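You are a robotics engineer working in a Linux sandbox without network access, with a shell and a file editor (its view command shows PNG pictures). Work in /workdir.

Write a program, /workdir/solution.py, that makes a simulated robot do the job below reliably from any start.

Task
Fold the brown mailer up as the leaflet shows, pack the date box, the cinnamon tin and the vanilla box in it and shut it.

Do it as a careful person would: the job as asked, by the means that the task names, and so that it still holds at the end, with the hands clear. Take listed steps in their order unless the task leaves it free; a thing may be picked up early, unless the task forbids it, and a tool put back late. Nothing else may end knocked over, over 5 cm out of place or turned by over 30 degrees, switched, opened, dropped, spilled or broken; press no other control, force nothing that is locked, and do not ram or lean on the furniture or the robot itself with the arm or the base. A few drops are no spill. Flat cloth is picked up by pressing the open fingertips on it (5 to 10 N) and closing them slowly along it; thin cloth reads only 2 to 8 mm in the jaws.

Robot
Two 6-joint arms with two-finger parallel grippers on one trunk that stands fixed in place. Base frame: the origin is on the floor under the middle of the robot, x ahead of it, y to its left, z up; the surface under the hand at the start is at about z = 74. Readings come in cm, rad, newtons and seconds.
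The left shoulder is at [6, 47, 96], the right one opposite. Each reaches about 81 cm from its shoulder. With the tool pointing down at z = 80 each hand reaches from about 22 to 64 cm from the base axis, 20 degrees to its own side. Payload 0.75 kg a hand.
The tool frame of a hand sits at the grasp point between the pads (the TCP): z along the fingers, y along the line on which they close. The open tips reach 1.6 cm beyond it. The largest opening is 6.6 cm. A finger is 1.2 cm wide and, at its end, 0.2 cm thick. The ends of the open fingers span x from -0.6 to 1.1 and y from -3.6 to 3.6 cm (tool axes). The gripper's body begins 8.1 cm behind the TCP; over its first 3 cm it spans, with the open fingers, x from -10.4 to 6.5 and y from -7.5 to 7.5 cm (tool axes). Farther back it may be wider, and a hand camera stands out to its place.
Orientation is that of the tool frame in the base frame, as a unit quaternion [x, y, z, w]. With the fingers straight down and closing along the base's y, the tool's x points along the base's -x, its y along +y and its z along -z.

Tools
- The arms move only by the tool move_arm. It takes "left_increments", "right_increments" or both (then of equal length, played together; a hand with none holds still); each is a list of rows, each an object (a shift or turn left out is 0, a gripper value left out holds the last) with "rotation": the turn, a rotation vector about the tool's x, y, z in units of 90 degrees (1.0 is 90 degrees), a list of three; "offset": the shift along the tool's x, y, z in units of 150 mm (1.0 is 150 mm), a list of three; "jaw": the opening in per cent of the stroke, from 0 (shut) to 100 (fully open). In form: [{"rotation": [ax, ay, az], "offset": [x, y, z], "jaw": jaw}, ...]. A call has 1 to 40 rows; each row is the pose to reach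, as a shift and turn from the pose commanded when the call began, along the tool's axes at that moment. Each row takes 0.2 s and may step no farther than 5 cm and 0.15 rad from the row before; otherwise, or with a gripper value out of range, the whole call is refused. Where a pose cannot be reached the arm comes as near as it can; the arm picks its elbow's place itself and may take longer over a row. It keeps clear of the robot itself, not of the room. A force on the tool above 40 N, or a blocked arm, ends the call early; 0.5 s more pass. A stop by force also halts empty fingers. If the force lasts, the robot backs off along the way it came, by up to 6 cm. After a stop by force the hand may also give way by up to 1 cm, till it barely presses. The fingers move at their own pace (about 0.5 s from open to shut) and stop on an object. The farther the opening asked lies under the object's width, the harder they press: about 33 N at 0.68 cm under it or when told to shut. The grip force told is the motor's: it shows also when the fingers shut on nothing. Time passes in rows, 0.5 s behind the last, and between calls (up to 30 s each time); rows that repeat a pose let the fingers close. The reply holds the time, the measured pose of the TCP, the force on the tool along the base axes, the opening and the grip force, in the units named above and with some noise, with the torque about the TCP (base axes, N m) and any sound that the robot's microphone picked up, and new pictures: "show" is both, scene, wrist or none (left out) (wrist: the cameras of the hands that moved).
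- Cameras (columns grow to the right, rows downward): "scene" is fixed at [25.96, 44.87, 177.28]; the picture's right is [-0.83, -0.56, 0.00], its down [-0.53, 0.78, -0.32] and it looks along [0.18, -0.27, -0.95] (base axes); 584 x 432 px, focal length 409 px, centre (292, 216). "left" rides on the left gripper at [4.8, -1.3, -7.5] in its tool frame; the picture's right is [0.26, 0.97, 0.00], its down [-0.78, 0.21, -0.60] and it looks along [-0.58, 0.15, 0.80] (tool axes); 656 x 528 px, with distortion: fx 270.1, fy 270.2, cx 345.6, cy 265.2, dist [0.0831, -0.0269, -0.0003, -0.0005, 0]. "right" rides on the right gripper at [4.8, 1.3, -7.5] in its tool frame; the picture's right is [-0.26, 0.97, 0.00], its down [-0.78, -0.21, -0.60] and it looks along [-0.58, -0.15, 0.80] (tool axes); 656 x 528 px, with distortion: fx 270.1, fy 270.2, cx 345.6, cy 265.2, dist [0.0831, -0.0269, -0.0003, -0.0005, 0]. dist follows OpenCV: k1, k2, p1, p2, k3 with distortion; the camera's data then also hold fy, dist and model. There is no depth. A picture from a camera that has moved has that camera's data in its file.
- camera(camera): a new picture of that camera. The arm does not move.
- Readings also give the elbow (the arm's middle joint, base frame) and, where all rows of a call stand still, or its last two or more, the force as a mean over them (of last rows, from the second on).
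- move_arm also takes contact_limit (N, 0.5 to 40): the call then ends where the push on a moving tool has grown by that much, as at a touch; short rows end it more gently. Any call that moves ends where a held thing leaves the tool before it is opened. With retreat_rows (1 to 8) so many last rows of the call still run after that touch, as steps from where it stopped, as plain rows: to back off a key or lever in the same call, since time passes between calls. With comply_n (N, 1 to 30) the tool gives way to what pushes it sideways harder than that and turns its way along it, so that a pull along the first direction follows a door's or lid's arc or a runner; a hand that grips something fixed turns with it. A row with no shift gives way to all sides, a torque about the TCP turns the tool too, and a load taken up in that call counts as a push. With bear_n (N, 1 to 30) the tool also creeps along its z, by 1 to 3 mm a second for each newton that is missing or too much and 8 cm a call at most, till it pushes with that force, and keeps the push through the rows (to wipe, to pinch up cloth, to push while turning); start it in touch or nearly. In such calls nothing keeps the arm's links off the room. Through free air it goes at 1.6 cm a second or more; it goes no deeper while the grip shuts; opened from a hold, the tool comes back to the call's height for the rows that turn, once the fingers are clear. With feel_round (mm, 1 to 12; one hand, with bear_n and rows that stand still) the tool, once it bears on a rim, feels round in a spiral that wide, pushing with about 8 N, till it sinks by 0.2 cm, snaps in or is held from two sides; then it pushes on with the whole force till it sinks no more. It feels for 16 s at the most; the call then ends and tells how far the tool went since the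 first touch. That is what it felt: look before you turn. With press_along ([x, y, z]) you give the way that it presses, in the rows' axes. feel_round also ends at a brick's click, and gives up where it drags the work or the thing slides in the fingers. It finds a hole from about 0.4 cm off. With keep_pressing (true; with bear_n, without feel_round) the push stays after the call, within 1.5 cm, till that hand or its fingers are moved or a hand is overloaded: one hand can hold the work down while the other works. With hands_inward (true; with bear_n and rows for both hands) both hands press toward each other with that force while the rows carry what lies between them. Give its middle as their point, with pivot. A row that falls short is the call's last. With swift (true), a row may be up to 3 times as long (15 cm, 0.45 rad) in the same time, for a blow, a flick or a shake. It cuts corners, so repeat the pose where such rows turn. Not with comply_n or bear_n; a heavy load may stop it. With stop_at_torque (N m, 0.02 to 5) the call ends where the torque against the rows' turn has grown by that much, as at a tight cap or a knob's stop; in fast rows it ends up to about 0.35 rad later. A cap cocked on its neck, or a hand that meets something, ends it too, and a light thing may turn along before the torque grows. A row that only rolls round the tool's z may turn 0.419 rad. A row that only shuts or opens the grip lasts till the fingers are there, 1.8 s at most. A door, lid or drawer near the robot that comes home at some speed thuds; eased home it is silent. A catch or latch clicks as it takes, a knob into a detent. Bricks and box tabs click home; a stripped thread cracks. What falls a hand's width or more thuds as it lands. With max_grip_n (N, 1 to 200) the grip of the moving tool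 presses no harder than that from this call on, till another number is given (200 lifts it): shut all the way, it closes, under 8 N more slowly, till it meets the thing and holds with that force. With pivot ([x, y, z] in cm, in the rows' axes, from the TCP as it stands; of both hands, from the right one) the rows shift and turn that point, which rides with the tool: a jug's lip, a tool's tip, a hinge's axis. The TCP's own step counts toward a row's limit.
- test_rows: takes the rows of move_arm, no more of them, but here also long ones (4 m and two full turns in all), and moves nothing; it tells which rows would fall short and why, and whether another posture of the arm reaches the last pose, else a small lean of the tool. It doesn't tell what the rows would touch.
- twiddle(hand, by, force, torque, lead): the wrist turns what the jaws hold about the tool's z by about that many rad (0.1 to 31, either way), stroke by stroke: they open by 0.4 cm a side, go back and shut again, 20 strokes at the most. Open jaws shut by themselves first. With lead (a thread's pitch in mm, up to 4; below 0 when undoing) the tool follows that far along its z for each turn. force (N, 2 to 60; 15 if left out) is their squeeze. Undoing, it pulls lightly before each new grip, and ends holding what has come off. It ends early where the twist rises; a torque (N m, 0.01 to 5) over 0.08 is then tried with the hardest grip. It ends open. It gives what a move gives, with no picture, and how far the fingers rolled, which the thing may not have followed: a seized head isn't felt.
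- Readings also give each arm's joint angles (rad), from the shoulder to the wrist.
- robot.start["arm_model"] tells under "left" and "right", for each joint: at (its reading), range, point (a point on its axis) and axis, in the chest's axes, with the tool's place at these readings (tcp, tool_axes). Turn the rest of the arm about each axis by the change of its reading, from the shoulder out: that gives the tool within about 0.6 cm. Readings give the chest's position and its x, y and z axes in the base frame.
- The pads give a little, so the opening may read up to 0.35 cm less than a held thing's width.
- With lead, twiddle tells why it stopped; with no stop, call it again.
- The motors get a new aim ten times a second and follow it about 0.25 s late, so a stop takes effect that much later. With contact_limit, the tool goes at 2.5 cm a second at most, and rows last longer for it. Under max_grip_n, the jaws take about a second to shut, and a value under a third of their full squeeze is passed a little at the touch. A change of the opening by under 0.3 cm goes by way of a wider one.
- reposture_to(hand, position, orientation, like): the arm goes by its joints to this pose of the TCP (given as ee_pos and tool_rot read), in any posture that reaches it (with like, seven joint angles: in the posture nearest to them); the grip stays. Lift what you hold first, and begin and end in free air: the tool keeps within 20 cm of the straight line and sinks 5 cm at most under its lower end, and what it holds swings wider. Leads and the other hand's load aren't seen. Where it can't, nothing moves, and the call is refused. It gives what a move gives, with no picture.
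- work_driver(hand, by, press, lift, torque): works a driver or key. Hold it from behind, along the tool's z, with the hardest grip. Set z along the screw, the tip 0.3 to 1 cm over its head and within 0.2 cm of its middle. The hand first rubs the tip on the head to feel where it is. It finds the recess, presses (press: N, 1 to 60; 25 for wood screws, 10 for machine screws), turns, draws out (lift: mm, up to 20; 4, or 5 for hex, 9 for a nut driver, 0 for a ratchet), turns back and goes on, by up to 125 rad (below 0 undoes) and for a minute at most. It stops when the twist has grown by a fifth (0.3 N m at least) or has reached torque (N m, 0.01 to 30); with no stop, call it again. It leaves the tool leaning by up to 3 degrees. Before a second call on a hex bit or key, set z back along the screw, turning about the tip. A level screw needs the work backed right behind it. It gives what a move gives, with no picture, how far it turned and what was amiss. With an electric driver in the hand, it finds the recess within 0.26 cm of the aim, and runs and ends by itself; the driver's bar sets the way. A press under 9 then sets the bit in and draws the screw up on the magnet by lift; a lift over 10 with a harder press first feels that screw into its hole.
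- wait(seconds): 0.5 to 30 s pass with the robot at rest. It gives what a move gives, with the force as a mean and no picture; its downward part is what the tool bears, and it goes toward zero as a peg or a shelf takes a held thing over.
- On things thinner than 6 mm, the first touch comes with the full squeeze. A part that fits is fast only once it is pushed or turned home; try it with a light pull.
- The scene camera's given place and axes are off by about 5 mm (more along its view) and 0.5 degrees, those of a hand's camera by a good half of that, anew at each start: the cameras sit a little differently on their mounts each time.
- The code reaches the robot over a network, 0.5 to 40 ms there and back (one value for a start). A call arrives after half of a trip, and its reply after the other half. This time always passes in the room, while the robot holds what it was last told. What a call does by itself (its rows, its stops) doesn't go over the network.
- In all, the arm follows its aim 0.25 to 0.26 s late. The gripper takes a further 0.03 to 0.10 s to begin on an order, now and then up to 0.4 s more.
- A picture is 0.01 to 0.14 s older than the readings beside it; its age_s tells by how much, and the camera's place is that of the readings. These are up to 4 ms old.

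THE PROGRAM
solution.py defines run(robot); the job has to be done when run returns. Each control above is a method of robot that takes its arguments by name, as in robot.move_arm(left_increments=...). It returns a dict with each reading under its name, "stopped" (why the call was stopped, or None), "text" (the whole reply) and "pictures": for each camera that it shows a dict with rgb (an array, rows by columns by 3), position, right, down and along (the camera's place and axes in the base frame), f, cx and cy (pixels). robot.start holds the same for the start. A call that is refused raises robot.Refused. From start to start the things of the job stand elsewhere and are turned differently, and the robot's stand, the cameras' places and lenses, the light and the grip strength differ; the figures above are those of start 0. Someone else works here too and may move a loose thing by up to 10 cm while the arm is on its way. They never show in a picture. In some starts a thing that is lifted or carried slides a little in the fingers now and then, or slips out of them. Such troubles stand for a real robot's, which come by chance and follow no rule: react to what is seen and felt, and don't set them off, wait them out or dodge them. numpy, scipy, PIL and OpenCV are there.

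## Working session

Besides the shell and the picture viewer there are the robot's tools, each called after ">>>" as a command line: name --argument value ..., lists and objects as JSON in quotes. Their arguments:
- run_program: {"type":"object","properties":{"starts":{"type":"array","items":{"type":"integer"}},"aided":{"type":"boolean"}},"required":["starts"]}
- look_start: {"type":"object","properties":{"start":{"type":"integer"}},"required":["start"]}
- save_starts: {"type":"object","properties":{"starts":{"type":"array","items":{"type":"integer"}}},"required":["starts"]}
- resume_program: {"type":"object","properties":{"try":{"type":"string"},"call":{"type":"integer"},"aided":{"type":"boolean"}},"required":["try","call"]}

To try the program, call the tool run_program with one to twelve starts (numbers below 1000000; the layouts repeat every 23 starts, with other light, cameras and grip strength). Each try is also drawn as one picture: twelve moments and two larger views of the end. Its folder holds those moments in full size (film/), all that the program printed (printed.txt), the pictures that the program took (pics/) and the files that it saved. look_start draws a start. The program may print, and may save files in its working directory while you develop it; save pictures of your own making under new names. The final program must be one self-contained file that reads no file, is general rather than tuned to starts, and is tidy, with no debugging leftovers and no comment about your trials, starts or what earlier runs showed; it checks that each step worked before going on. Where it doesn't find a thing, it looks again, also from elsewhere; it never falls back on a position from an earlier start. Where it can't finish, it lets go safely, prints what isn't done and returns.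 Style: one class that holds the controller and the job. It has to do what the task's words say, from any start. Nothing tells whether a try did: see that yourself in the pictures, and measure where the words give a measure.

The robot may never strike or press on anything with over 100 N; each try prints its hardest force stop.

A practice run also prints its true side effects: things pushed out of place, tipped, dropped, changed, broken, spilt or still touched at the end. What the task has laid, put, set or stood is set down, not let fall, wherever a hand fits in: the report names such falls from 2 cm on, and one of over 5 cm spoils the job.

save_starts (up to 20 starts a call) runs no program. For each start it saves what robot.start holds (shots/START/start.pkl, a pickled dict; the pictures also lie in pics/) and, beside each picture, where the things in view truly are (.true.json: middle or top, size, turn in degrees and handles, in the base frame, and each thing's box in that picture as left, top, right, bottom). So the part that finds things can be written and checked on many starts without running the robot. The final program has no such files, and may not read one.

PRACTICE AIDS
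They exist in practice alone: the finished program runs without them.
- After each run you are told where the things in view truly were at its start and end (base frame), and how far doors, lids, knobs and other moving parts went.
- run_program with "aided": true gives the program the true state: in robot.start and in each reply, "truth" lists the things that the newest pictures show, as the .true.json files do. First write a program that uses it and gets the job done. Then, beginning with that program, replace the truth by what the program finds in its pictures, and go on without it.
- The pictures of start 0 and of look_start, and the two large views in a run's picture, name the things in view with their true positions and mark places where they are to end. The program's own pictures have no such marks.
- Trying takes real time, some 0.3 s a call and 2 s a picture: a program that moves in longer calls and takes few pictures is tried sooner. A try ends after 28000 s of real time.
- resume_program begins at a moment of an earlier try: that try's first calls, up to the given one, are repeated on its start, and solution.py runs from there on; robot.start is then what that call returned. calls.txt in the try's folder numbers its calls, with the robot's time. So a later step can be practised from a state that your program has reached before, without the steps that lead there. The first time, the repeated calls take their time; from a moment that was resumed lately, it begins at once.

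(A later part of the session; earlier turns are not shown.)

```bash
cd /workdir; cat src/p0_head.py src/p1_arm.py
```

```text
"""Folds a roll-end mailer from its flat blank, packs three goods in it and shuts it.

Lengths are in cm and poses are 4 x 4 matrices. The mailer's frame lies on the table under the middle of
its floor: u runs to its right, v toward its lid.
"""
import contextlib
import itertools

import cv2
import numpy as np
from scipy.ndimage import map_coordinates
from scipy.optimize import least_squares
from scipy.spatial import ConvexHull, cKDTree
from scipy.spatial.distance import cdist
from scipy.spatial.transform import Rotation

HANDS = ("left", "right")
SIDE = {"left": -1, "right": 1}
OTHER = {"left": "right", "right": "left"}
TABLE = 74.0
STAND_FRONT, STAND_BOTTOM, STAND_TOP = 17.7, 77.1, 83.5
UP = np.array([0.0, 0.0, 1.0])

# The arm: links, joint ranges, stiffness (N m per rad) and friction (rad); sag and further friction
# grow with the lever (cm) that the hand's weight has on a joint.
UPPER_ARM, FOREARM, HAND_LENGTH = np.array([5.956, 0.0, 30.0]), 30.0, 19.97
LOW = np.array([-3.0, -1.77, 0.35, -3.0, -1.79, -3.0])
HIGH = np.array([3.0, 1.19, 3.05, 3.0, 2.15, 3.0])
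STIFFNESS = np.array([70.0, 240.0, 240.0, 60.0, 110.0, 50.0])
FRICTION = np.radians([0.22, 0.12, 0.26, 0.15, 0.08, 0.25])
SAG_PER_LEVER, FRICTION_PER_LEVER = np.radians(0.021), np.radians(0.008)
STROKE = 6.6
OVERBEND, CREASE = 110, 175
TIP = np.array([0.4, 0.0, 1.6])

# The outline of the open fingers' ends as the left hand's camera sees it, in the plane of the tips.
FINGER_OUTLINES = ([(-1.37, -3.78), (-0.12, -3.33), (0.92, -3.33), (0.59, -4.28)],
                   [(0.59, 4.53), (0.89, 3.28), (-0.12, 3.28), (-1.44, 4.16)])

# The goods in the order of stacking, with their sizes, and the tilt of the hand that packs them.
GOODS = {"date box": (10.5, 5.0, 1.7), "cinnamon tin": (8.0, 4.5, 1.6), "vanilla box": (15.0, 3.0, 1.6)}
PACKING_TILT = 28

# The blank: the right half of its outline, and its panels as parent, crease point, outward way and shape.
CARD = 0.3
HALF_OUTLINE = [(1.3, -13.45), (10, -13.45), (10.1, -13.3), (13.4, -13.15), (15.75, -11.7), (15.75, -6.65),
                (15.5, -6.45), (15.5, -6.15), (17.63, -6.15), (17.63, -5.85), (25.5, -5.55), (25.5, 5.55),
                (17.63, 5.85), (17.63, 6.15), (15.5, 6.15), (15.5, 6.45), (15.75, 6.65), (15.75, 11.7),
                (13.4, 13.15), (10, 13.35), (9.3, 13.6), (10.5, 13.9), (12, 14.8), (14, 16.7), (15.65, 18.9),
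                (15.65, 22.5), (9.3, 24.8), (9.3, 25.39), (8.8, 25.39), (8.8, 30.4), (8.3, 31.65), (7, 32.2),
                (0, 32.2)]
PANELS = {
    "floor": (None, (0, 0), (1, 0), [(-10.32, -6.15), (10.32, -6.15), (10.32, 6.15), (-10.32, 6.15)]),
    "front": ("floor", (0, -6.15), (0, -1), [(-10, -13.45), (10, -13.45), (10, -6.15), (-10, -6.15)]),
    "back": ("floor", (0, 6.15), (0, 1), [(-10, 6.15), (10, 6.15), (10, 13.48), (-10, 13.48)]),
    "lid": ("back", (0, 13.48), (0, 1), [(-9.3, 13.48), (9.3, 13.48), (9.3, 25.39), (-9.3, 25.39)]),
    "flap": ("lid", (0, 25.39), (0, 1), [(-8.8, 25.39), (8.8, 25.39), (8.8, 30.4), (8.3, 31.65), (7, 32.2),
                                         (-7, 32.2), (-8.3, 31.65), (-8.8, 30.4)]),
}
SIDE_PANELS = {
    "front ear": ("front", 10.0, [(10, -13.3), (13.4, -13.15), (15.75, -11.7), (15.75, -6.5), (10, -6.45)]),
    "back ear": ("back", 10.0, [(10, 6.45), (15.75, 6.5), (15.75, 11.7), (13.4, 13.15), (10, 13.3)]),
    "outer": ("floor", 10.32, [(10.32, -6.15), (17.63, -6.15), (17.63, 6.15), (10.32, 6.15)]),
    "top": ("outer", 17.63, [(17.63, -5.85), (18.31, -5.85), (18.31, 5.85), (17.63, 5.85)]),
    "inner": ("top", 18.31, [(18.31, -5.85), (25.5, -5.55), (25.5, 5.55), (18.31, 5.85)]),
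    "wing": ("lid", 9.17, [(9.17, 13.6), (10.5, 13.9), (12, 14.8), (14, 16.7), (15.65, 18.9), (15.65, 22.5),
                           (9.17, 24.8)]),
}
PANELS.update({
    f"{side} {name}": (f"{side} {parent}" if parent in SIDE_PANELS else parent, (sign * crease, 0), (sign, 0),
                       [(sign * u, v) for u, v in shape[::sign]])
    for side, sign in SIDE.items() for name, (parent, crease, shape) in SIDE_PANELS.items()})


def unit(vector):
    vector = np.asarray(vector, float)
    return vector / np.linalg.norm(vector, axis=-1, keepdims=True)


def pose(rotation=np.eye(3), position=(0, 0, 0)):
    matrix = np.eye(4)
    matrix[:3, :3], matrix[:3, 3] = rotation, position
    return matrix


def turn(axis, degrees, point=(0, 0, 0)):
    """The turn about an axis through a point."""
    rotation = Rotation.from_rotvec(unit(axis) * np.radians(degrees)).as_matrix()
    return pose(rotation, point - rotation @ point)


def shift(vector):
    return pose(position=vector)


def nudge(six):
    """The pose given by three shifts and a rotation vector."""
    return pose(Rotation.from_rotvec(six[3:]).as_matrix(), six[:3])


def on_table(x, y, yaw):
    return nudge(np.array([x, y, TABLE, 0, 0, yaw]))


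def place(frame, points):
    return np.asarray(points, float) @ frame[:3, :3].T + frame[:3, 3]


def tool(point, heading, tilt, roll=0.0, tip=TIP):
    """The tool pose with `tip` at `point`: the fingers point `tilt` degrees from straight down toward
    `heading`; without roll they close level, and the camera is on the side that the hand leans to."""
    frame = turn(UP, heading) @ turn((0, 1, 0), 180 - tilt) @ turn(UP, roll)
    return shift(point) @ frame @ shift(-np.asarray(tip))


def between(start, end, step=2.5, angle=0.1):
    """Evenly spaced poses after `start` up to `end`."""
    spin = Rotation.from_matrix(start[:3, :3].T @ end[:3, :3]).as_rotvec()
    way = end[:3, 3] - start[:3, 3]
    count = int(max(np.linalg.norm(way) / step, np.linalg.norm(spin) / angle)) + 1
    return [pose(start[:3, :3] @ Rotation.from_rotvec(spin * part).as_matrix(), start[:3, 3] + way * part)
            for part in np.arange(1, count + 1) / count]


def about_z(angle):
    cos, sin = np.cos(angle), np.sin(angle)
    return np.array([[cos, -sin, 0], [sin, cos, 0], [0, 0, 1]])


def about_y(angle):
    cos, sin = np.cos(angle), np.sin(angle)
    return np.array([[cos, 0, sin], [0, 1, 0], [-sin, 0, cos]])


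def along_edges(corners, step, shortest=1.0):
    """Points along a counter-clockwise line of corners, with the outward normals there."""
    points, normals = [], []
    for a, b in zip(np.array(corners[:-1], float), np.array(corners[1:], float)):
        length = np.linalg.norm(b - a)
        if length >= shortest:
            count = max(round(length / step), 1)
            points += [a + (b - a) * (k + 1) / (count + 1) for k in range(count)]
            normals += [np.array([b[1] - a[1], a[0] - b[0]]) / length] * count
    return np.c_[points, np.zeros(len(points))], np.c_[normals, np.zeros(len(points))]


def panel_frames(folds):
    """Where each panel of the flat blank goes when the creases stand at these angles (degrees)."""
    frames = {None: np.eye(4)}
    for name, (parent, crease, way, _) in PANELS.items():
        frames[name] = frames[parent] @ turn((way[1], -way[0], 0), folds.get(name, 0.0), (*crease, CARD / 2))
    return frames


def scatter(shape, step=1.3):
    """Points on the rim and all over the face of a flat panel."""
    rim = along_edges(shape + shape[:1], step, 0.1)[0][:, :2]
    grid = np.mgrid[-27:27:step, -15:33:step].reshape(2, -1).T
    face = [point for point in grid if cv2.pointPolygonTest(np.float32(shape), tuple(point), False) > 0]
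    points = np.vstack([shape, rim, *face])
    return np.c_[points, np.full(len(points), CARD / 2)]


PANEL_POINTS = {name: scatter(panel[3]) for name, panel in PANELS.items()}
PANEL_RIMS = {name: ConvexHull(panel[3]).equations for name, panel in PANELS.items()}


def over_panel(name, points, margin=0.0):
    """Which points of the blank's drawing lie over a panel."""
    return (points[..., :2] @ PANEL_RIMS[name][:, :2].T + PANEL_RIMS[name][:, 2]).max(-1) < margin


def solid(near, far, slices=4):
    """A tapered box between two rectangles (z, x from, x to, y from, y to): points in it, and its planes."""
    points = np.array([(x, y, z) for z, x0, x1, y0, y1 in np.linspace(near, far, slices)
                       for x in np.linspace(x0, x1, 3) for y in np.linspace(y0, y1, 3)])
    return points, np.unique(ConvexHull(points).equations.round(6), axis=0)


# One half of the hand in the tool's frame: a finger (from its pad), the rail, two cameras and the motor.
FINGER, FINE_FINGER = (solid((1.6, -0.12, 0.92, 0, 0.15), (-8.1, -2.2, 2.6, 0, 4.2), slices) for slices in (4, 50))
PALM = [solid((-8.1, -2, 2, -1, 7.5), (-10.5, -2, 2, -1, 7.5)),
        solid((-7, 3.5, 6.5, -1, 3), (-10, 1, 6.5, -1, 3)),
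        solid((-9, -10.4, -4.5, -1, 2.5), (-14.5, -10.4, -1, -1, 2.5)),
        solid((-10.5, -3.3, 3.3, -1, 3.3), (-23, -3.5, 3.5, -1, 3.5))]
ARM_RADIUS = 4.5
NOTHING = np.zeros((0, 4))


def balls(points, radius=0.0):
    return np.c_[points, np.full(len(points), radius)]


def project(view, points):
    """Pixels of points in a view: a picture with its camera's pose under "pose"."""
    local = (np.asarray(points, float) - view["pose"][:3, 3]) @ view["pose"][:3, :3]
    x, y = np.moveaxis(local[..., :2] / np.maximum(local[..., 2:], 1e-3), -1, 0)
    k1, k2 = view.get("dist", (0, 0))[:2]
    square = np.minimum(x * x + y * y, 3.0)
    scale = 1 + k1 * square + k2 * square ** 2
    return np.stack([view["f"] * x * scale + view["cx"], view.get("fy", view["f"]) * y * scale + view["cy"]], -1)


def sample(image, pixels, order=1):
    return map_coordinates(image, [pixels[..., 1], pixels[..., 0]], order=order, output=np.float32)


class MailerPacker:
    """The controller of the two arms, and the job."""

    def __init__(self, robot):
        self.robot = robot
        self.reply = robot.start
        self.shoulder = {hand: np.array([6.0, -47.0 * SIDE[hand], 96.0]) for hand in HANDS}
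        self.zero = {hand: np.zeros(6) for hand in HANDS}
        self.mount = {camera: np.zeros(6) for camera in HANDS + ("scene",)}
        self.aim = {hand: self.joints(hand) for hand in HANDS}
        self.sent = {hand: self.forward(hand, self.aim[hand]) for hand in HANDS}
        self.way = {hand: np.zeros(6) for hand in HANDS}
        self.push = {hand: np.zeros(3) for hand in HANDS}
        self.jaw = {hand: STROKE for hand in HANDS}
        self.box = None
        self.folds = {name: 0.0 for name in PANELS}
        self.clutter = np.zeros((0, 3))

    # ------------------------------------------------------------------------------------- kinematics

    def joints(self, hand):
        """The joint angles as they truly are."""
        return np.delete(self.reply[f"{hand}_joint angles"], 2) + self.zero[hand]

    def links(self, hand, q):
        """The tool's pose, and a point on each joint's axis with that axis."""
        sign, shoulder = SIDE[hand], self.shoulder[hand]
        base = about_z(sign * q[0])
        forearm = base @ about_y(q[1] + q[2])
        fork = forearm @ about_z(sign * q[3])
        flange = fork @ about_y(q[4]) @ about_z(sign * q[5])
        elbow = shoulder + base @ about_y(q[1]) @ UPPER_ARM
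        wrist = elbow + FOREARM * forearm[:, 2]
        points = np.array([shoulder, shoulder, elbow, wrist, wrist, wrist])
        axes = np.array([sign * UP, base[:, 1], base[:, 1], sign * forearm[:, 2], fork[:, 1], sign * flange[:, 2]])
        return pose(flange, wrist + HAND_LENGTH * flange[:, 2]), points, axes

    def forward(self, hand, q):
        return self.links(hand, q)[0]

    def postures(self, hand, target):
        """The two sets of joint angles that give a pose, one for each way of bending the wrist."""
        sign, upper = SIDE[hand], np.linalg.norm(UPPER_ARM)
        crank = np.arctan2(UPPER_ARM[0], UPPER_ARM[2])
        x, y, z = wrist = target[:3, 3] - HAND_LENGTH * target[:3, 2] - self.shoulder[hand]
        bend = np.arccos(np.clip((wrist @ wrist - upper ** 2 - FOREARM ** 2) / (2 * upper * FOREARM), -1, 1))
        lean = np.arctan2(np.hypot(x, y), z) - np.arctan2(FOREARM * np.sin(bend), upper + FOREARM * np.cos(bend))
        swing = np.arctan2(y, x)
        rest = (about_z(swing) @ about_y(lean + bend)).T @ target[:3, :3]
        return [np.array([sign * swing, lean - crank, bend + crank, sign * np.arctan2(k * rest[1, 2], k * rest[0, 2]),
                          k * np.arccos(np.clip(rest[2, 2], -1, 1)), sign * np.arctan2(k * rest[2, 1], -k * rest[2, 0])])
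                for k in (1, -1)]

    def track(self, hand, q, waypoints, step=2.5, angle=0.1):
        """The joint angles along straight lines through the waypoints, starting from `q`."""
        chain, last = [q], self.forward(hand, q)
        for waypoint in waypoints:
            for target in between(last, waypoint, step, angle):
                changes = [(option - chain[-1] + np.pi) % (2 * np.pi) - np.pi for option in self.postures(hand, target)]
                chain.append(chain[-1] + min(changes, key=lambda change: np.abs(change).sum()))
            last = waypoint
        return np.array(chain)

    @staticmethod
    def leeway(chain):
        """How far (rad) a track stays from the joints' limits and from a sudden swing of the wrist."""
        swing = np.abs(np.diff(chain, axis=0)).max(initial=0)
        return min((chain - LOW).min(), (HIGH - chain).min(), 0.7 - swing)

    def here(self, hand):
        """The tool's true pose."""
        return self.forward(hand, self.joints(hand))

    def aimed(self, hand):
        return self.forward(hand, self.aim[hand])

    # ----------------------------------------------------------------------------------------- motion

    def order(self, hand, q, push):
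        """The pose to command so that the soft joints come to `q` and the tool pushes with `push` (N)."""
        frame, points, axes = self.links(hand, q)
        torques = np.cross(axes, place(frame, TIP) - points) @ push / 100
        levers = np.cross(axes, place(frame, (0, 0, -12)) - points) @ -UP
        lag = SAG_PER_LEVER * levers - (FRICTION + FRICTION_PER_LEVER * np.abs(levers)) * self.way[hand]
        return self.forward(hand, q - self.zero[hand] - lag + torques / STIFFNESS)

    def steer(self, hand, q, moving=True):
        """Notes the way that each joint has been moving, which its friction works against."""
        self.way[hand] = np.clip(self.way[hand] + moving * (q - self.aim[hand]) / 0.002, -1, 1)
        self.aim[hand] = q

    def leg(self, hand, last, waypoint, force, jaw, step):
        """The poses and openings to command on a straight way; the push and the opening change evenly."""
        chain, orders = self.track(hand, self.aim[hand], [waypoint], step), [last]
        if (chain < LOW - 0.05).any() or (chain > HIGH + 0.04).any():
            self.resume(hand)
            raise RuntimeError(f"the {hand} hand cannot reach")
        for q, part in zip(chain[1:], np.linspace(self.push[hand], force, len(chain))[1:]):
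            self.steer(hand, q)
            orders += between(orders[-1], self.order(hand, q, part), max(1.5 * step, 1.5), 0.14)
        openings = np.linspace(self.jaw[hand], jaw, len(orders))
        self.push[hand], self.jaw[hand] = np.array(force, float), float(jaw)
        return list(zip(orders, openings))[1:]

    def drive(self, ways, step=2.5, hold=0, **options):
        """Takes one hand, or both in step, through waypoints, each with a push and an opening."""
        orders = {hand: [(self.sent[hand], self.jaw[hand])] for hand in ways}
        for stage in zip(*ways.values()):
            legs = {hand: self.leg(hand, orders[hand][-1][0], *goal, step) for hand, goal in zip(ways, stage)}
            count = max(map(len, legs.values()))
            for hand, leg in legs.items():
                orders[hand] += [leg[k * len(leg) // count] for k in range(count)]
        return self.play({hand: rows[1:] + rows[-1:] * hold for hand, rows in orders.items()}, options)

    def move(self, hand, *waypoints, push=(0, 0, 0), jaw=None, **options):
        jaw = self.jaw[hand] if jaw is None else jaw
        return self.drive({hand: [(frame, push, jaw) for frame in waypoints or [self.aimed(hand)]]}, **options)

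    def play(self, orders, options):
        """Sends poses and openings as rows. Returns why they were stopped, if they were."""
        while any(orders.values()):
            backs, rows = {hand: np.linalg.inv(self.sent[hand]) for hand in orders}, {hand: [] for hand in orders}
            while any(orders.values()) and all(len(part) < 40 and not (part and np.linalg.norm(part[-1]["rotation"]) > 1.6)
                                               for part in rows.values()):
                for hand, part in rows.items():
                    self.sent[hand], opening = orders[hand].pop(0)
                    row = backs[hand] @ self.sent[hand]
                    part.append({"offset": (row[:3, 3] / 15).tolist(), "jaw": float(np.clip(100 * opening / STROKE, 0, 100)),
                                 "rotation": (Rotation.from_matrix(row[:3, :3]).as_rotvec() / (np.pi / 2)).tolist()})
            self.reply = self.robot.move_arm(**{f"{hand}_increments": part for hand, part in rows.items()}, **options)
            if self.reply["stopped"] or "out of reach" in self.reply["text"]:
                for hand in orders:
                    self.resume(hand)
                return self.reply["stopped"] or "out of reach"
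        return None

    def resume(self, hand):
        """After a stop the robot takes the measured pose as its command."""
        self.aim[hand], self.push[hand] = self.joints(hand), np.zeros(3)
        self.sent[hand] = self.forward(hand, self.aim[hand] - self.zero[hand])

    def swing(self, hand, goal):
        """Goes to these joint angles by turning all joints evenly."""
        for q in np.linspace(self.aim[hand], goal, int(np.abs(goal - self.aim[hand]).max() / 1.0) + 2)[1:]:
            self.steer(hand, q)
            self.sent[hand] = target = self.order(hand, q, np.zeros(3))
            self.reply = self.robot.reposture_to(
                hand=hand, position=target[:3, 3].tolist(), like=np.insert(q, 2, 0).tolist(),
                orientation=Rotation.from_matrix(target[:3, :3]).as_quat().tolist())
            if self.reply["stopped"]:
                self.resume(hand)
                raise RuntimeError(f"the {hand} arm was stopped on its way")
```

```bash
cd /workdir; cat src/p2_see.py src/p3_way.py
```

```text
    # ----------------------------------------------------------------------------------------- seeing

    def look(self, camera):
        """A new picture, with its camera's calibrated pose."""
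        view = dict(self.robot.camera(camera=camera)["pictures"][camera], camera=camera)
        view["given"] = pose(np.c_[view["right"], view["down"], view["along"]], view["position"])
        if camera in HANDS:
            view["readings"] = self.joints(camera) - self.zero[camera]
            view["given"] = np.linalg.inv(self.forward(camera, view["readings"])) @ view["given"]
        view["log"] = np.log(cv2.GaussianBlur(view["rgb"].astype(np.float32), (0, 0), 0.7) + 4)
        return self.posed(view)

    def posed(self, view):
        camera = view["camera"]
        frame = view["given"] @ nudge(self.mount[camera])
        if camera in HANDS:
            frame = self.forward(camera, view["readings"] + self.zero[camera]) @ frame
        return dict(view, pose=frame)

    @staticmethod
    def card_shade(view, brown_spots):
        """An image in which card is higher than the table, and the mask of where it is one or the other."""
        red, green, blue = np.moveaxis(view["log"], -1, 0)
        hue, warmth = 0.7 * (green - blue) - (red - green), red - blue
        pixels = project(view, brown_spots)
        values = np.array([sample(image, pixels, 0) for image in (hue, warmth, green)])
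        usual = np.median(values[:, (values[1] > 0.15) & (values[2] > 3.9)], axis=1)
        brown = (np.abs(hue - usual[0]) < 0.17) & (np.abs(warmth - usual[1]) < 0.27) & (green > usual[2] - 0.8)
        return hue + 0.12 * green, brown

    @staticmethod
    def match_edges(view, shade, usable, points, normals, reach, least):
        """Searches across the model's edges for the steepest fall of `shade`. Returns the points that found
        one, the pixels of those falls and the edges' normals in the picture."""
        pixels = project(view, points)
        run = project(view, points + 0.1 * np.cross(UP, normals)) - pixels
        across = unit(run[:, ::-1] * (1, -1) + 1e-9)
        across *= np.sign(((project(view, points + 0.1 * normals) - pixels) * across).sum(1))[:, None]
        line = pixels[:, None] + across[:, None] * np.arange(-reach - 3, reach + 4)[:, None]
        windows = np.lib.stride_tricks.sliding_window_view
        fall = windows(sample(shade, line), 7, 1) @ np.array([1, 1, 1, 0, -1, -1, -1]) / 3
        fall *= windows(sample(usable.astype(np.float32), line) > 0.9, 7, 1)[..., [0, -1]].all(-1)
        best = fall[:, 1:-1].argmax(1) + 1
        before, peak, after = (fall[np.arange(len(best)), best + k] for k in (-1, 0, 1))
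        offset = best - reach + np.clip((before - after) / np.minimum(2 * (before - 2 * peak + after), -1e-6), -1, 1)
        found = peak > least
        return points[found], (pixels + across * offset[:, None])[found], across[found]

    @staticmethod
    def misses(view, match, moved=np.eye(4)):
        points, pixels, across = match
        return ((project(view, place(moved, points)) - pixels) * across).sum(1)

    @staticmethod
    def blank_edges(step=0.6):
        corners = HALF_OUTLINE + [(-u, v) for u, v in HALF_OUTLINE[-2::-1]]
        points, normals = along_edges(corners, step)
        return points + CARD * UP, normals

    def search_blank(self, view, middle, span, yaws):
        """The pose at which the flat blank's outline best fits a picture laid on the table."""
        cell, half = 0.4, 85
        steps = np.arange(-half - round(span / cell), half + round(span / cell) + 1) * cell
        grid = np.stack(np.broadcast_arrays(middle[0] + steps, middle[1] + steps[:, None], TABLE + CARD), -1)
        shade, brown = self.card_shade(view, grid[half:-half:2, half:-half:2].reshape(-1, 3))
        pixels = project(view, grid)
        flat = cv2.GaussianBlur(sample(shade, pixels), (0, 0), 1.0)
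        usable = cv2.erode((sample(brown, pixels, 0) > 0).astype(np.float32), np.ones((5, 5)))
        slopes = np.clip(np.stack(np.gradient(flat)[::-1], -1), -0.025, 0.025) * usable[..., None]
        slopes = cv2.GaussianBlur(slopes, (0, 0), 1.2)
        points, normals = self.blank_edges()
        results = []
        for yaw in yaws:
            template = np.zeros((2 * half + 1, 2 * half + 1, 2), np.float32)
            column, row = (np.round(points @ about_z(yaw).T / cell).astype(int)[:, :2] + half).T
            template[row, column] = -(normals @ about_z(yaw).T)[:, :2]
            _, score, _, (column, row) = cv2.minMaxLoc(cv2.matchTemplate(slopes, template, cv2.TM_CCORR))
            results.append((score, *grid[row + half, column + half, :2], yaw))
        return on_table(*max(results)[1:])

    def fit_blank(self, view, frame, freedom):
        """Refines where the flat blank lies as this view has it. Returns that pose and the matched edges."""
        points, normals = self.blank_edges()
        shade, brown = self.card_shade(view, place(frame, points * 0.6))
        scale = view["f"] / np.linalg.norm(view["pose"][:3, 3] - frame[:3, 3])
        local = dict(view, pose=np.linalg.inv(frame) @ view["pose"])
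        change = np.zeros(6)
        for reach in (1.6, 1.1, 0.7, 0.4, 0.3):
            reach = max(round(reach * scale), 3)
            moved = dict(view, pose=np.linalg.inv(nudge(change * freedom)) @ local["pose"])
            match = self.match_edges(moved, shade, brown, points, normals, reach, 0.04)
            change = least_squares(lambda x: np.r_[self.misses(local, match, nudge(x * freedom)), x], change,
                                   loss="cauchy", f_scale=max(reach / 5, 0.7)).x
        good = np.abs(self.misses(local, match, nudge(change * freedom))) < 1.5
        return frame @ nudge(change * freedom), tuple(part[good] for part in match)

    def find_blank(self):
        """Finds the flat blank in the scene camera's picture."""
        view = self.look("scene")
        frame = self.search_blank(view, (42, 15), 32, np.radians(np.arange(0, 360, 4)))
        frame, match = self.fit_blank(view, frame, np.array([1, 1, 0, 0, 0, 0.1]))
        if len(match[0]) < 70:
            raise RuntimeError("the blank is not to be seen")
        self.box = frame
        return view, match

    def match_fingers(self, views):
        """The edges of the open fingertips in a hand's pictures, in the tool's frame."""
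        hand = views[0]["camera"]
        mirror = np.array([1, -SIDE[hand], 1])
        edges = [along_edges(corners, 0.08, 0.5) for corners in FINGER_OUTLINES]
        points, normals = (np.vstack(part) for part in zip(*edges))
        points, normals = (points + TIP[2] * UP) * mirror, -normals * mirror
        dark = -np.sqrt(np.mean([view["rgb"].max(2) for view in views], 0)).astype(np.float32)
        local, change = dict(views[0], pose=views[0]["given"]), np.zeros(3)
        for reach in (20, 10, 5):
            moved = dict(local, pose=shift(-change) @ local["pose"])
            match = self.match_edges(moved, dark, dark < 0, points, normals, reach, 1.0)
            change = least_squares(lambda x: np.r_[self.misses(local, match, shift(x)), x], change,
                                   loss="cauchy", f_scale=reach / 4).x
        return match

    def adjust(self, sightings, fingers):
        """Fits the joints' zeros, the cameras' mounts and the blank's pose to all that was seen of it."""
        spread = np.r_[[0.03] * 12, ([0.3] * 3 + [0.008] * 3) * 2, 0.5, 0.5, 1.0, [0.008] * 3, 2, 2, 0.05]
        start = self.box

        def errors(scaled):
            values = scaled * spread
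            self.zero["left"], self.zero["right"], self.mount["left"], self.mount["right"], self.mount["scene"] = (
                values[:30].reshape(5, 6))
            self.box = start @ nudge(np.array([*values[30:32], 0, 0, 0, values[32]]))
            blank = [self.misses(self.posed(view), match, self.box) for view, match in sightings]
            tips = [2 * self.misses(dict(view, pose=view["given"] @ nudge(self.mount[view["camera"]])), match)
                    for view, match in fingers]
            return np.concatenate(blank + tips)

        def softened(scaled):
            error = errors(scaled)
            return np.r_[error / (1 + (error / 2) ** 2) ** 0.25, 6 * scaled]

        before = dict(self.zero)
        error = errors(least_squares(softened, np.zeros(len(spread)), max_nfev=30).x)
        for hand in HANDS:
            self.aim[hand] = self.aim[hand] + self.zero[hand] - before[hand]
        return np.median(np.abs(error))

    # ------------------------------------------------------------------------------------ keeping clear

    def arm_points(self, hand, q, jaw):
        """The fingers, the rest of the hand and the arm's links, as balls."""
        frame, joints, _ = self.links(hand, q)
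        fingers, palm = (place(frame, np.vstack([half, half * (1, -1, 1)]))
                         for half in (FINGER[0] + (0, jaw / 2, 0), np.vstack([part[0] for part in PALM])))
        links = np.vstack([np.linspace(joints[3], joints[2], 8), np.linspace(joints[2], joints[0], 8)])
        return balls(fingers), balls(palm), balls(links, ARM_RADIUS)

    def panel(self, name, state={}):
        """Where a panel of the blank's drawing is. A state may name other folds and another place of the box."""
        return state.get("box", self.box) @ panel_frames({**self.folds, **state})[name]

    def card_points(self, state={}, names=PANELS):
        """Points all over these panels of the mailer."""
        if self.box is None or not names:
            return NOTHING
        box, frames = state.get("box", self.box), panel_frames({**self.folds, **state})
        return balls(np.vstack([place(box @ frames[name], PANEL_POINTS[name]) for name in names]), CARD / 2)

    def assume(self, state):
        self.box = state.get("box", self.box)
        self.folds = {name: state.get(name, angle) for name, angle in self.folds.items()}

    @contextlib.contextmanager
    def imagining(self, state):
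        before = dict(self.folds, box=self.box)
        self.assume(state)
        try:
            yield
        finally:
            self.assume(before)

    def surroundings(self, hand):
        """All that a hand must keep off besides the mailer."""
        other = OTHER[hand]
        return np.vstack([self.clutter, *self.arm_points(other, self.aim[other], self.jaw[other])])

    def clearance(self, hand, q, jaw, things, touched=NOTHING):
        """How near (cm) the arm comes to the table, the stand and things; the fingers may meet `touched`."""
        frame = self.forward(hand, q)

        def gap(others, solids, inner):
            local = (others[:, :3] - frame[:3, 3]) @ frame[:3, :3]
            near = np.abs(local + (0, 0, 10)).max(1) < 22
            local = local[near]
            local[:, 1] = np.abs(local[:, 1]) - inner
            return min(((planes[:, :3] @ local.T + planes[:, 3:]).max(0) - others[near, 3]).min(initial=9)
                       for _, planes in solids)

        fingers, palm, links = self.arm_points(hand, q, jaw)
        column = balls(self.shoulder[hand] - np.outer((0, 5, 10), UP), 6.0)
        everything = np.vstack([things, touched])
        parts = np.vstack([fingers, palm, links[:12]])
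        stand = np.hypot(np.maximum(parts[:, 0] - STAND_FRONT, 0), np.maximum(parts[:, 2] - STAND_TOP, 0))
        tall = everything[everything[:, 2] + everything[:, 3] > links[:, 2].min() - 9]
        arm = cdist(links[:, :3], tall[:, :3]) - tall[:, 3] - ARM_RADIUS
        return min(gap(things, [FINGER], jaw / 2), gap(np.vstack([everything, column]), PALM, 0), arm.min(initial=9),
                   (stand - parts[:, 3]).min() - 0.5, palm[:, 2].min() - TABLE, links[:, 2].min() - ARM_RADIUS - TABLE,
                   fingers[:, 2].min() - TABLE + 3 * (len(touched) > 0))

    def travel(self, hand, goal):
        """Takes the arm to these joint angles by a way that is clear."""
        things, start = np.vstack([self.surroundings(hand), self.card_points()]), self.aim[hand]
        ends = [self.clearance(hand, q, self.jaw[hand], things) - 0.3 for q in (start, goal)]

        def clear(a, b):
            for q in np.linspace(a, b, int(np.abs(b - a).max() / 0.05) + 2):
                margins = [end + 4 * np.abs(q - at).max() for end, at in zip(ends, (start, goal))]
                if self.clearance(hand, q, self.jaw[hand], things) < min(2.5, *margins):
                    return False
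            return True

        raised = [[q - (0, lift, 0, 0, 0, 0) for q in (start, goal)] for lift in (0.15, 0.3, 0.5, 0.8)]
        routes = [[]] + [route for pair in raised for route in (pair[:1], pair[1:], pair)]
        chance = np.random.default_rng(0)
        routes += [[np.clip(q + chance.normal(0, (0.25, 0.25, 0.3, 0.5, 0.5, 0.5)), LOW, HIGH) for q in raised[k % 4]]
                   for k in range(300)]
        for route in routes:
            stops = [start, *route, goal]
            if all(clear(a, b) for a, b in zip(stops, stops[1:])):
                for q in stops[1:]:
                    self.swing(hand, q)
                return
        raise RuntimeError(f"the {hand} arm has no clear way")

    def card_gap(self, state, things):
        """How near (cm) the mailer comes to the stand and to things."""
        points = self.card_points(state)[:, :3]
        stand = np.hypot(np.maximum(points[:, 0] - STAND_FRONT, 0),
                         np.maximum(np.maximum(points[:, 2] - STAND_TOP, STAND_BOTTOM - points[:, 2]), 0))
        gaps = cKDTree(points).query(things[:, :3], distance_upper_bound=12)[0] - things[:, 3]
        return min(stand.min(), gaps.min(initial=9))

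    def vetted(self, hand, plans, things=None, margin=0.8):
        """Those plans that the arm can follow clear of everything, each with its joint angles. A plan has steps:
        a tool pose, an opening and the mailer's state. It names the panels that the fingers touch, and may say
        that it goes on from given joint angles or that it moves the mailer."""
        things = self.surroundings(hand) if things is None else things
        for plan in plans:
            path, jaws, states = zip(*plan["steps"])
            touch = plan.get("touch", ())
            rest = [name for name in PANELS if name not in touch]
            if "from" in plan:
                chains = [self.track(hand, plan["from"], path, 99, 9)[1:]]
            else:
                chains = [self.track(hand, q, path[1:], 99, 9) for q in self.postures(hand, path[0])
                          if self.leeway(q[None]) > 0.03]
            chains = [chain for chain in chains if self.leeway(chain) > 0.03]
            chains.sort(key=lambda chain: 0.02 * np.abs(chain[0] - self.aim[hand]).sum() - min(self.leeway(chain), 0.3))
            for chain in chains:
                if all(self.clearance(hand, q, jaw, np.vstack([things, self.card_points(state, rest)]),
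                                      self.card_points(state, touch)) > margin
                       and ("box" not in state or self.card_gap(state, things) > 1.2)
                       for q, jaw, state in list(zip(chain, jaws, states))[::-1]):
                    yield dict(plan, chain=chain, path=path)
                    break

    def approach(self, hand, plans, things=None):
        """Goes to the start of the first plan that the arm can follow, and returns it."""
        for plan in self.vetted(hand, plans, things):
            self.travel(hand, plan["chain"][0])
            return plan
        raise RuntimeError(f"the {hand} hand cannot get to its work")

    @staticmethod
    def stay_at(frame):
        return {"steps": [(frame, STROKE, {})]}

    def follow(self, hand, steps, **options):
        return self.follow_all({hand: steps}, **options)

    def follow_all(self, plans, **options):
        """Takes one hand or both through steps of their plans."""
        stopped = self.drive({hand: [(frame, state.get("push", np.zeros(3)), jaw) for frame, jaw, state in steps]
                              for hand, steps in plans.items()}, **options)
        for steps in plans.values():
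            self.assume(steps[-1][2])
        return stopped

    def bearing(self, hand, point):
        """The heading (degrees) from the shoulder to a point."""
        x, y, _ = point - self.shoulder[hand]
        return np.degrees(np.arctan2(y, x))

    def park(self, hand):
        """Takes the hand aside, out of the scene camera's view of the work."""
        self.approach(hand, [self.stay_at(tool((32, -60 * SIDE[hand], TABLE + 26), -25 * SIDE[hand], 5))])

    # ------------------------------------------------------------------------------------ calibration

    def viewpoints(self, hand, target, roll, tilt, height):
        """Tool poses from which the hand's camera looks at a point on the table, or as near it as it can."""
        axis = np.array([-0.58, -0.15 * SIDE[hand], 0.8])
        home = unit((self.shoulder[hand] - target) * (1, 1, 0))
        for back in (0, 5, 10, 15, 20, -6, -12):
            for swerve in (0, 25, -25):
                frame = tool(target + back * home + height * UP, self.bearing(hand, target) + swerve, tilt, roll)
                eye, sight = place(frame, (4.8, 0, -7.5)), frame[:3, :3] @ axis
                seen = eye + sight * (eye[2] - TABLE) / max(-sight[2], 0.6)
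                yield self.stay_at(shift((target + back * home - seen) * (1, 1, 0)) @ frame)

    def calibrate(self):
        """Learns where hands and cameras truly are from pictures of the flat blank."""
        stations = ((0, 0, 16, 4), (75, 20, 12, 8), (0, 25, 12, 14), (-75, 35, 10, 0), (-70, 0, 16, 12),
                    (0, -15, 12, -3), (90, 45, 12, 2))
        sightings, fingers = [self.find_blank()], []
        for hand in HANDS:
            views = []
            for roll, tilt, height, v in stations:
                try:
                    self.approach(hand, self.viewpoints(hand, place(self.box, (0, v, 0)), roll, tilt, height))
                except RuntimeError:
                    continue
                views.append(self.look(hand))
                yaw = np.arctan2(self.box[1, 0], self.box[0, 0])
                frame = self.search_blank(views[-1], self.box[:2, 3], 8, yaw + np.radians(np.arange(-12, 13, 2)))
                match = self.fit_blank(views[-1], frame, np.array([1, 1, 1, 0.05, 0.05, 0.05]))[1]
                if len(match[0]) > 60:
                    sightings.append((views[-1], match))
            fingers.append((views[0], self.match_fingers(views)))
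            self.park(hand)
        self.sightings = sightings, fingers
        return self.adjust(sightings, fingers)
```

```bash
cd /workdir; cat src/p5_fold.py src/p6_work.py
```

```text
    # ---------------------------------------------------------------------------------------- holding down

    def felt(self, hand):
        return np.array(self.reply[f"{hand}_wrist_force"])

    def bear(self, hand, force):
        """Presses down until the tool feels this force."""
        for _ in range(12):
            missing = force - self.felt(hand)[2]
            if abs(missing) < 1 + force / 10:
                return
            self.move(hand, push=self.push[hand] - np.clip(0.6 * missing, -10, 6) * UP, hold=1)

    def touch_down(self, hand, plan, force):
        """Lowers the fingertips along a plan's first steps on to what lies there, and presses on it."""
        self.travel(hand, plan["chain"][0])
        self.move(hand, plan["path"][1], jaw=STROKE)
        self.move(hand, shift(0.05 * UP) @ plan["path"][2], step=0.5, hold=1)
        self.bear(hand, force)

    def give_way(self, hand, tip=TIP):
        """Takes the place where a fingertip has got to as the aim."""
        gap = place(self.here(hand), tip) - place(self.aimed(hand), tip)
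        self.steer(hand, self.track(hand, self.aim[hand], [shift(gap) @ self.aimed(hand)])[-1], False)

    def lift_off(self, hand):
        """Takes the pressing fingertips off."""
        self.move(hand)
        self.move(hand, shift(6 * UP) @ self.aimed(hand))

    def lies_flat(self, name):
        return name is None or abs(self.folds[name]) < 4 and self.lies_flat(PANELS[name][0])

    def press_plans(self, hand, spots):
        """Ways to set the open fingertips on spots (u, v) of panels that lie flat, the most upright first."""
        for tilt, spot, swerve, roll in itertools.product(range(0, 46, 9), spots, (0, 20, -20, 40, -40), (0, 180)):
            point = place(self.box, (*spot, CARD))
            heading, corner = self.bearing(hand, point) + swerve, TIP + (0.5 - roll / 180, 0, 0)
            yield {"steps": [(tool(point + height * UP, heading, tilt, roll, corner), STROKE, {}) for height in (6, 1, 0)],
                   "touch": [name for name in PANELS if self.lies_flat(name)]}

    def swept(self, hand, plan):
        """All the room that a hand and the mailer take up during a plan."""
        parts = [part for q, (_, jaw, _) in zip(plan["chain"], plan["steps"]) for part in self.arm_points(hand, q, jaw)]
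        return np.vstack(parts + [self.card_points(state, self.moved_by(state)) for _, _, state in plan["steps"]])

    @staticmethod
    def moved_by(state):
        """The panels that move with these creases."""
        names = []
        for name, (parent, *_) in PANELS.items():
            if name in state or parent in names:
                names.append(name)
        return names

    # ---------------------------------------------------------------------------------------- ploughing

    def plough_plans(self, name, contacts):
        """Ways to lift a flat panel by pushing the rear fingertip against its edge: friction carries it.
        A contact is a point of the edge and the heading of the push, both on the blank."""
        for (u, v, heading), tilt, roll in itertools.product(contacts, (15, 5), (90, -90)):
            tip, along = TIP - (0, np.sign(roll) * STROKE / 2, 0), about_z(np.radians(heading))[:, 0]
            facing = self.box @ tool((0, 0, 0), heading, tilt, roll)
            states = [{name: angle} for angle in (0, 0, 0, *range(0, 43, 7))]
            points = [place(self.box, (u, v, height) - 0.7 * along) for height in (4.5, 0.9, 0.05)]
            points += [place(self.panel(name, state), (u, v, 0.1)) for state in states[3:]]
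            yield {"steps": [(pose(facing[:3, :3], point) @ shift(-tip), STROKE, state)
                             for point, state in zip(points, states)],
                   "touch": [name], "tip": tip, "spots": list(self.spots_along((u, v), along[:2])),
                   "ways": [self.panel(name, state)[:3, :3] @ along for state in states[3:]]}

    def spots_along(self, start, way):
        """Spots well inside flat panels on a line over the blank, the farthest first."""
        flat = [np.float32(PANELS[name][3]) for name in PANELS if self.lies_flat(name)]
        for distance in range(48, 17, -3):
            spot = start + distance * way
            if all(any(cv2.pointPolygonTest(shape, tuple(spot + gap), True) > -0.4 for shape in flat)
                   for gap in ((0, 0), (3, 0), (0, 3), (-3, 0), (0, -3))):
                yield spot

    def plough(self, hand, plan, force):
        """Follows a plough plan while the other hand holds the blank. Returns how high the edge came."""
        path, tip, ways = plan["path"], plan["tip"], plan["ways"]
        self.touch_down(hand, plan, 4)
        down = self.push[hand][2] + 2
        for _ in range(8):
            self.give_way(hand, tip)
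            self.move(hand, push=7 * ways[0] + down * UP, hold=1)
            if -self.felt(hand) @ ways[0] > max(self.felt(hand)[2], 0) + 3.5:
                break
            down += np.clip(0.5 * (self.felt(hand)[2] - 2), -1.5, 5)
        push, height = force, 0.0
        self.move(hand, push=push * ways[0] + (down + 1) * UP, hold=1)
        self.give_way(hand, tip)
        offset = shift(place(self.aimed(hand), tip) - place(path[3], tip))
        for waypoint, way in zip(path[4:], ways[1:]):
            push = min(push + 0.6 * (force + self.felt(hand) @ way), force + 8)
            self.move(hand, offset @ waypoint, push=push * way, step=0.3)
            if -self.felt(hand) @ way < 6:
                break
            height = place(self.here(hand), tip)[2] - TABLE
        else:
            self.move(hand, push=(0, 0, 0), step=1.0)
        self.move(hand, shift(-2.5 * ways[0] + UP) @ self.aimed(hand), step=1.5)
        return height

    # ------------------------------------------------------------------------------ scooping and pinching

    @staticmethod
    def pinch_pose(point, heading, roll):
        """The tool's pose on the blank's drawing when it pinches the card with its fingertips at a point."""
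        return tool((*point, CARD / 2), heading, 90, roll)

    def scoop_steps(self, name, pinch, depth, state):
        """Slips the lower finger under a panel's raised edge and lifts the panel till it lies along the finger."""
        under = self.panel(name, state) @ shift((STROKE - CARD) / 2 * UP) @ pinch
        tip = TIP - (0, np.sign(under[2, 1]) * STROKE / 2, 0)
        edge = place(self.panel(name) @ pinch, TIP - (0, 0, depth))
        edge[2] = max(edge[2] - 1.45, TABLE + 0.45)
        inward = unit(under[:3, 2] * (1, 1, 0))
        points = [edge - 3.5 * inward + 5 * UP, edge - 1.8 * inward, edge + 0.9 * inward]
        return [(pose(under[:3, :3], point) @ shift(-tip), STROKE, {}) for point in points] + [(under, STROKE, state)]

    def held_steps(self, name, pinch, states):
        return [(self.panel(name, state) @ pinch, 0, state) for state in states]

    def let_go(self, hand, opening=2.5, back=6):
        """Opens a pinch and draws the fingers off."""
        self.move(hand, jaw=opening, hold=1)
        self.move(hand, self.aimed(hand) @ shift((0, 0, -back)), step=1.5)

    def carry_states(self, start, goal):
        """The box sliding and turning from one place on the table to another."""
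        return [{"box": box} for box in between(start, goal, 3.0, 0.15)]

    # ------------------------------------------------------------------------------ the front and back walls

    def ear_plans(self, wall, raising):
        """Ways to scoop up a wall's left ear and pinch it, and then, if raising, to turn the wall past upright."""
        ear, sign = f"left {wall} ear", 1 if wall == "back" else -1
        for angle, entry, skew in itertools.product((45, 55), (10, 0, -15, -30), (33, 27) if raising else (0,)):
            along = about_z(np.radians(-sign * entry))[:2, 0]
            first = self.pinch_pose((-15.75, sign * (10.2 + entry / 25)) + 3.3 * along, -sign * entry, -sign * 90)
            pinch = self.pinch_pose((-12.1, sign * 11.1), -sign * skew, -sign * 90) if raising else first
            states = [{ear: angle}] + [{wall: OVERBEND * part, ear: np.interp(part, (0, 0.7), (angle, 5))}
                                       for part in np.linspace(0, 1, 10)[1:] if raising]
            steps = self.scoop_steps(ear, first, 3.3, states[0]) + self.scoop_steps(ear, pinch, 3.3, states[0])[-1:]
            yield {"steps": steps + self.held_steps(ear, pinch, states), "touch": [ear, wall], "pinch": pinch}

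    def plan_ear(self, wall, raising):
        """Plans for holding the blank down, for lifting the wall's left ear and for what is done with it."""
        ear, sign = f"left {wall} ear", 1 if wall == "back" else -1
        contacts = [(-15.75, sign * 11.7, -sign * heading) for heading in (18, 26, 34, 42)]
        contacts += [(-14.6, sign * 12.4, -sign * 58), (-15.75, sign * 9.2, 0)]
        with self.imagining({ear: max(self.folds[ear], 17)}):
            work = next(self.vetted("left", self.ear_plans(wall, raising), self.clutter), None)
        if work:
            scoop = self.swept("left", dict(work, steps=work["steps"][:6]))
            with self.imagining({ear: 0}):
                for plough in self.vetted("left", self.plough_plans(ear, contacts), self.clutter):
                    room = np.vstack([self.clutter, scoop, self.swept("left", plough)])
                    for holding in self.vetted("right", self.press_plans("right", plough["spots"]), room, 1.2):
                        return holding, plough, work
        return None

    def pinch_ear(self, wall, raising):
        """Gets a wall's left ear off the table and between the left fingers. Returns the plan that is begun."""
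        ear = f"left {wall} ear"
        holding, plough, _ = self.plan_ear(wall, raising)
        self.touch_down("right", holding, 26)
        for _ in range(3):
            if self.folds[ear] < 12:
                self.folds[ear] = max(self.folds[ear], np.degrees(np.arcsin(self.plough("left", plough, 18) / 5.75)) - 20)
                self.note("left", "ploughed %.0f" % self.folds[ear])
        plan = self.approach("left", self.ear_plans(wall, raising), self.clutter)
        self.follow("left", plan["steps"][1:2], step=1.5)
        self.follow("left", plan["steps"][2:5], step=0.8)
        self.follow("left", plan["steps"][5:6], step=0.7, hold=2)
        self.lift_off("right")
        return plan

    # ------------------------------------------------------------------------------ pinching and pushing

    def pinch_plans(self, name, spots, headings, then=(), opening=5.0):
        """Ways to take a panel that stands free between the fingers, and then to take it through states."""
        for heading, spot, roll in itertools.product(headings, spots, (90, -90)):
            pinch = self.pinch_pose(spot, heading, roll)
            there = self.panel(name) @ pinch
            steps = [(there @ shift((0, 0, -back)), opening, {}) for back in (7, 3.5, 0)]
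            yield {"steps": steps + self.held_steps(name, pinch, [{}, *then]), "touch": self.neighbours(name)}

    def neighbours(self, name):
        """A panel and those that go on from it in its plane."""
        return [name] + [other for other, (parent, *_) in PANELS.items() if parent == name and abs(self.folds[other]) < 30
                         or other == PANELS[name][0] and abs(self.folds[name]) < 30]

    def pinch(self, hand, plans, things=None):
        """Pinches a panel by the first plan that the arm can follow, and returns the plan's further steps."""
        plan = self.approach(hand, plans, things)
        self.move(hand, jaw=plan["steps"][0][1])
        self.follow(hand, plan["steps"][1:3], step=1.5)
        self.follow(hand, plan["steps"][3:4], hold=4)
        return plan["steps"][4:]

    def holding_steps(self, hand, name, states):
        """The steps that take the panel which a hand holds through states."""
        return self.held_steps(name, np.linalg.inv(self.panel(name)) @ self.aimed(hand), states)

    def against(self, name, state, frame, jaw, face=-1):
        """The tool's pose, shifted till the fingers just touch a panel's outer face (or, with 1, its inner one)."""
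        panel, half = self.panel(name, state), FINE_FINGER[0] + (0, jaw / 2, 0)
        points = place(np.linalg.inv(panel) @ frame, np.vstack([half, half * (1, -1, 1)]))
        gap = (face * (points[over_panel(name, points), 2] - CARD / 2)).min(initial=9) - CARD / 2
        return shift(-face * gap * panel[:3, 2]) @ frame

    def push_plans(self, name, spot, states, facings, force, off=1.5, also=()):
        """Ways to take a panel through states with the shut fingertips on a spot of its outer face. A facing is
        the tool's heading, tilt and roll in the mailer's frame, at the start and at the end."""
        states = [dict(state, push=force * (k > 0) * self.panel(name, state)[:3, 2]) for k, state in enumerate(states)]
        for first, last in facings:
            frames = [pose((self.ground() @ tool((0, 0, 0), *facing))[:3, :3], place(self.panel(name, state), (*spot, 0)))
                      for state, facing in zip(states, np.linspace(first, last, len(states)))]
            steps = [(self.against(name, state, frame @ shift(-TIP), 0), 0, state) for frame, state in zip(frames, states)]
            near = shift(-off * self.panel(name, states[0])[:3, 2]) @ steps[0][0]
            yield {"steps": [(near @ shift((0, 0, -5)), 0, {}), (near, 0, {})] + steps, "touch": [name, *also]}

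    def ground(self):
        """The frame of the panel that the mailer lies on: its floor or its back wall."""
        return max(self.box, self.panel("back"), key=lambda frame: frame[2, 2])

    @staticmethod
    def on_back(frame, angle):
        """The state of the mailer lying on its back wall, with the floor raised by an angle."""
        return {"back": angle, "box": frame @ np.linalg.inv(panel_frames({"back": angle})["back"])}

    def rocked(self, angle):
        """The mailer's pose when it is rocked back about its back crease."""
        return self.box @ turn((1, 0, 0), -angle, (0, 6.15, 0))

    def ear_push_plans(self, side, wall, last_angle):
        ear, sign = f"{side} {wall} ear", 1 if wall == "back" else -1
        inward, toward = 90 + 90 * SIDE[side], -SIDE[side] * sign
        facings = [((inward + toward * first, tilt, roll), (inward + toward * last, tilt, roll))
                   for last, first, tilt, roll in (((30, -10, 50, 180), (30, -10, 50, 90)) if sign > 0 else ((15, -10, 35, 90), (15, -10, 35, -90)))]
        states = [{ear: angle} for angle in np.linspace(self.folds[ear], last_angle, 9)]
        return self.push_plans(ear, (14.6 * SIDE[side], 10.2 * sign), states, facings, 2.0)

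    def roll_plans(self, side):
        """Ways to stand a side's outer wall up, to roll its inner wall over and to squeeze the two together."""
        sign, (outer, top, inner) = SIDE[side], (f"{side} {name}" for name in ("outer", "top", "inner"))
        rolled = (self.folds[top] + self.folds[inner]) / 2
        states = [{outer: angle} for angle in np.linspace(self.folds[outer], 90, 5)]
        states += [{outer: 90, top: angle, inner: angle} for angle in np.linspace(rolled, 90, 10)[1:]]
        for v, skew, roll in itertools.product((-1, -2, 0), (0, 12, 24), (90, -90)):
            steps = []
            for state in states:
                wall = self.panel(outer, state)
                spot = place(self.panel(inner, state), (22.8 * sign, v, 0))
                across = place(np.linalg.inv(wall), spot)[2]
                roll_angle = state.get(top, 0)
                jaw = min(STROKE * (state[outer] - self.folds[outer]) / (90 - self.folds[outer]),
                          across + np.interp(roll_angle, (45, 55, 80), (9, 1.5, 0)))
                facing = wall @ self.pinch_pose((0, 0), 90 + sign * (90 - skew), roll)
                lead = TIP + (0, np.sign(facing[:3, 1] @ wall[:3, 2]) * jaw / 2, 0)
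                frame = pose(facing[:3, :3], spot) @ shift(-lead)
                if roll_angle < 30:
                    frame = self.against(inner, state, frame, jaw)
                steps.append((frame, jaw, dict(state, push=2.5 * (roll_angle < 70) * self.panel(inner, state)[:3, 2])))
            near = shift(-1.5 * self.panel(inner)[:3, 2]) @ steps[0][0]
            yield {"steps": [(near @ shift((0, 0, -5)), 0, {}), (near, 0, {})] + steps,
                   "touch": [outer, top, inner, f"{side} front ear", f"{side} back ear"]}

    def flap_plans(self, side):
        """Ways to scoop up a side's flap and to raise it."""
        sign, outer, inner = SIDE[side], f"{side} outer", f"{side} inner"
        for angle, entry, roll in itertools.product((45, 55), (0, 15, -15), (90, -90)):
            pinch = self.pinch_pose((22.5 * sign, -2.5), 90 + 90 * sign + entry, roll)
            under = shift((STROKE - CARD) / 2 * UP) @ pinch
            steps = self.scoop_steps(inner, pinch, 3.0, {outer: angle})[:3]
            tip = TIP - (0, np.sign(steps[0][0][2, 1]) * STROKE / 2, 0)
            for raised in np.arange(5, 86, 10):
                frame = self.panel(inner, {outer: max(raised, angle)}) @ under
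                spot = place(self.panel(inner, {outer: raised}), (sign * np.interp(raised, (0, angle), (24.3, 22.5)), -2.5, 0))
                steps.append((pose(frame[:3, :3], spot) @ shift(-tip), STROKE, {outer: raised}))
            yield {"steps": steps, "touch": [outer, f"{side} top", inner]}

    @staticmethod
    def creased(angle):
        """The back wall folded forward, with its ears bent out of the side walls' way."""
        ears = np.interp(angle, (100, 150), (0, -55))
        return {"back": angle, "left back ear": ears, "right back ear": ears}

    def ramp_plans(self):
        """Ways to hold the right fingers where the right back ear comes down on them and is bent back."""
        ear, last = "right back ear", self.creased(CREASE)
        for tilt, heading, roll in itertools.product((60, 55, 64), (180, 165, 195), (180, 0)):
            facing = self.box @ tool((0, 0, 0), heading, tilt, roll)
            frame = pose(facing[:3, :3], place(self.panel(ear, last), (13.3, 10.4, CARD))) @ shift(-TIP)
            frame = self.against(ear, last, frame, 0, 1)
            steps = [(frame, 0, self.creased(angle)) for angle in np.linspace(90, CREASE, 12)]
            yield {"steps": [(frame @ shift((0, 0, -6)), 0, {})] + steps, "touch": [ear, "right outer"]}
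```

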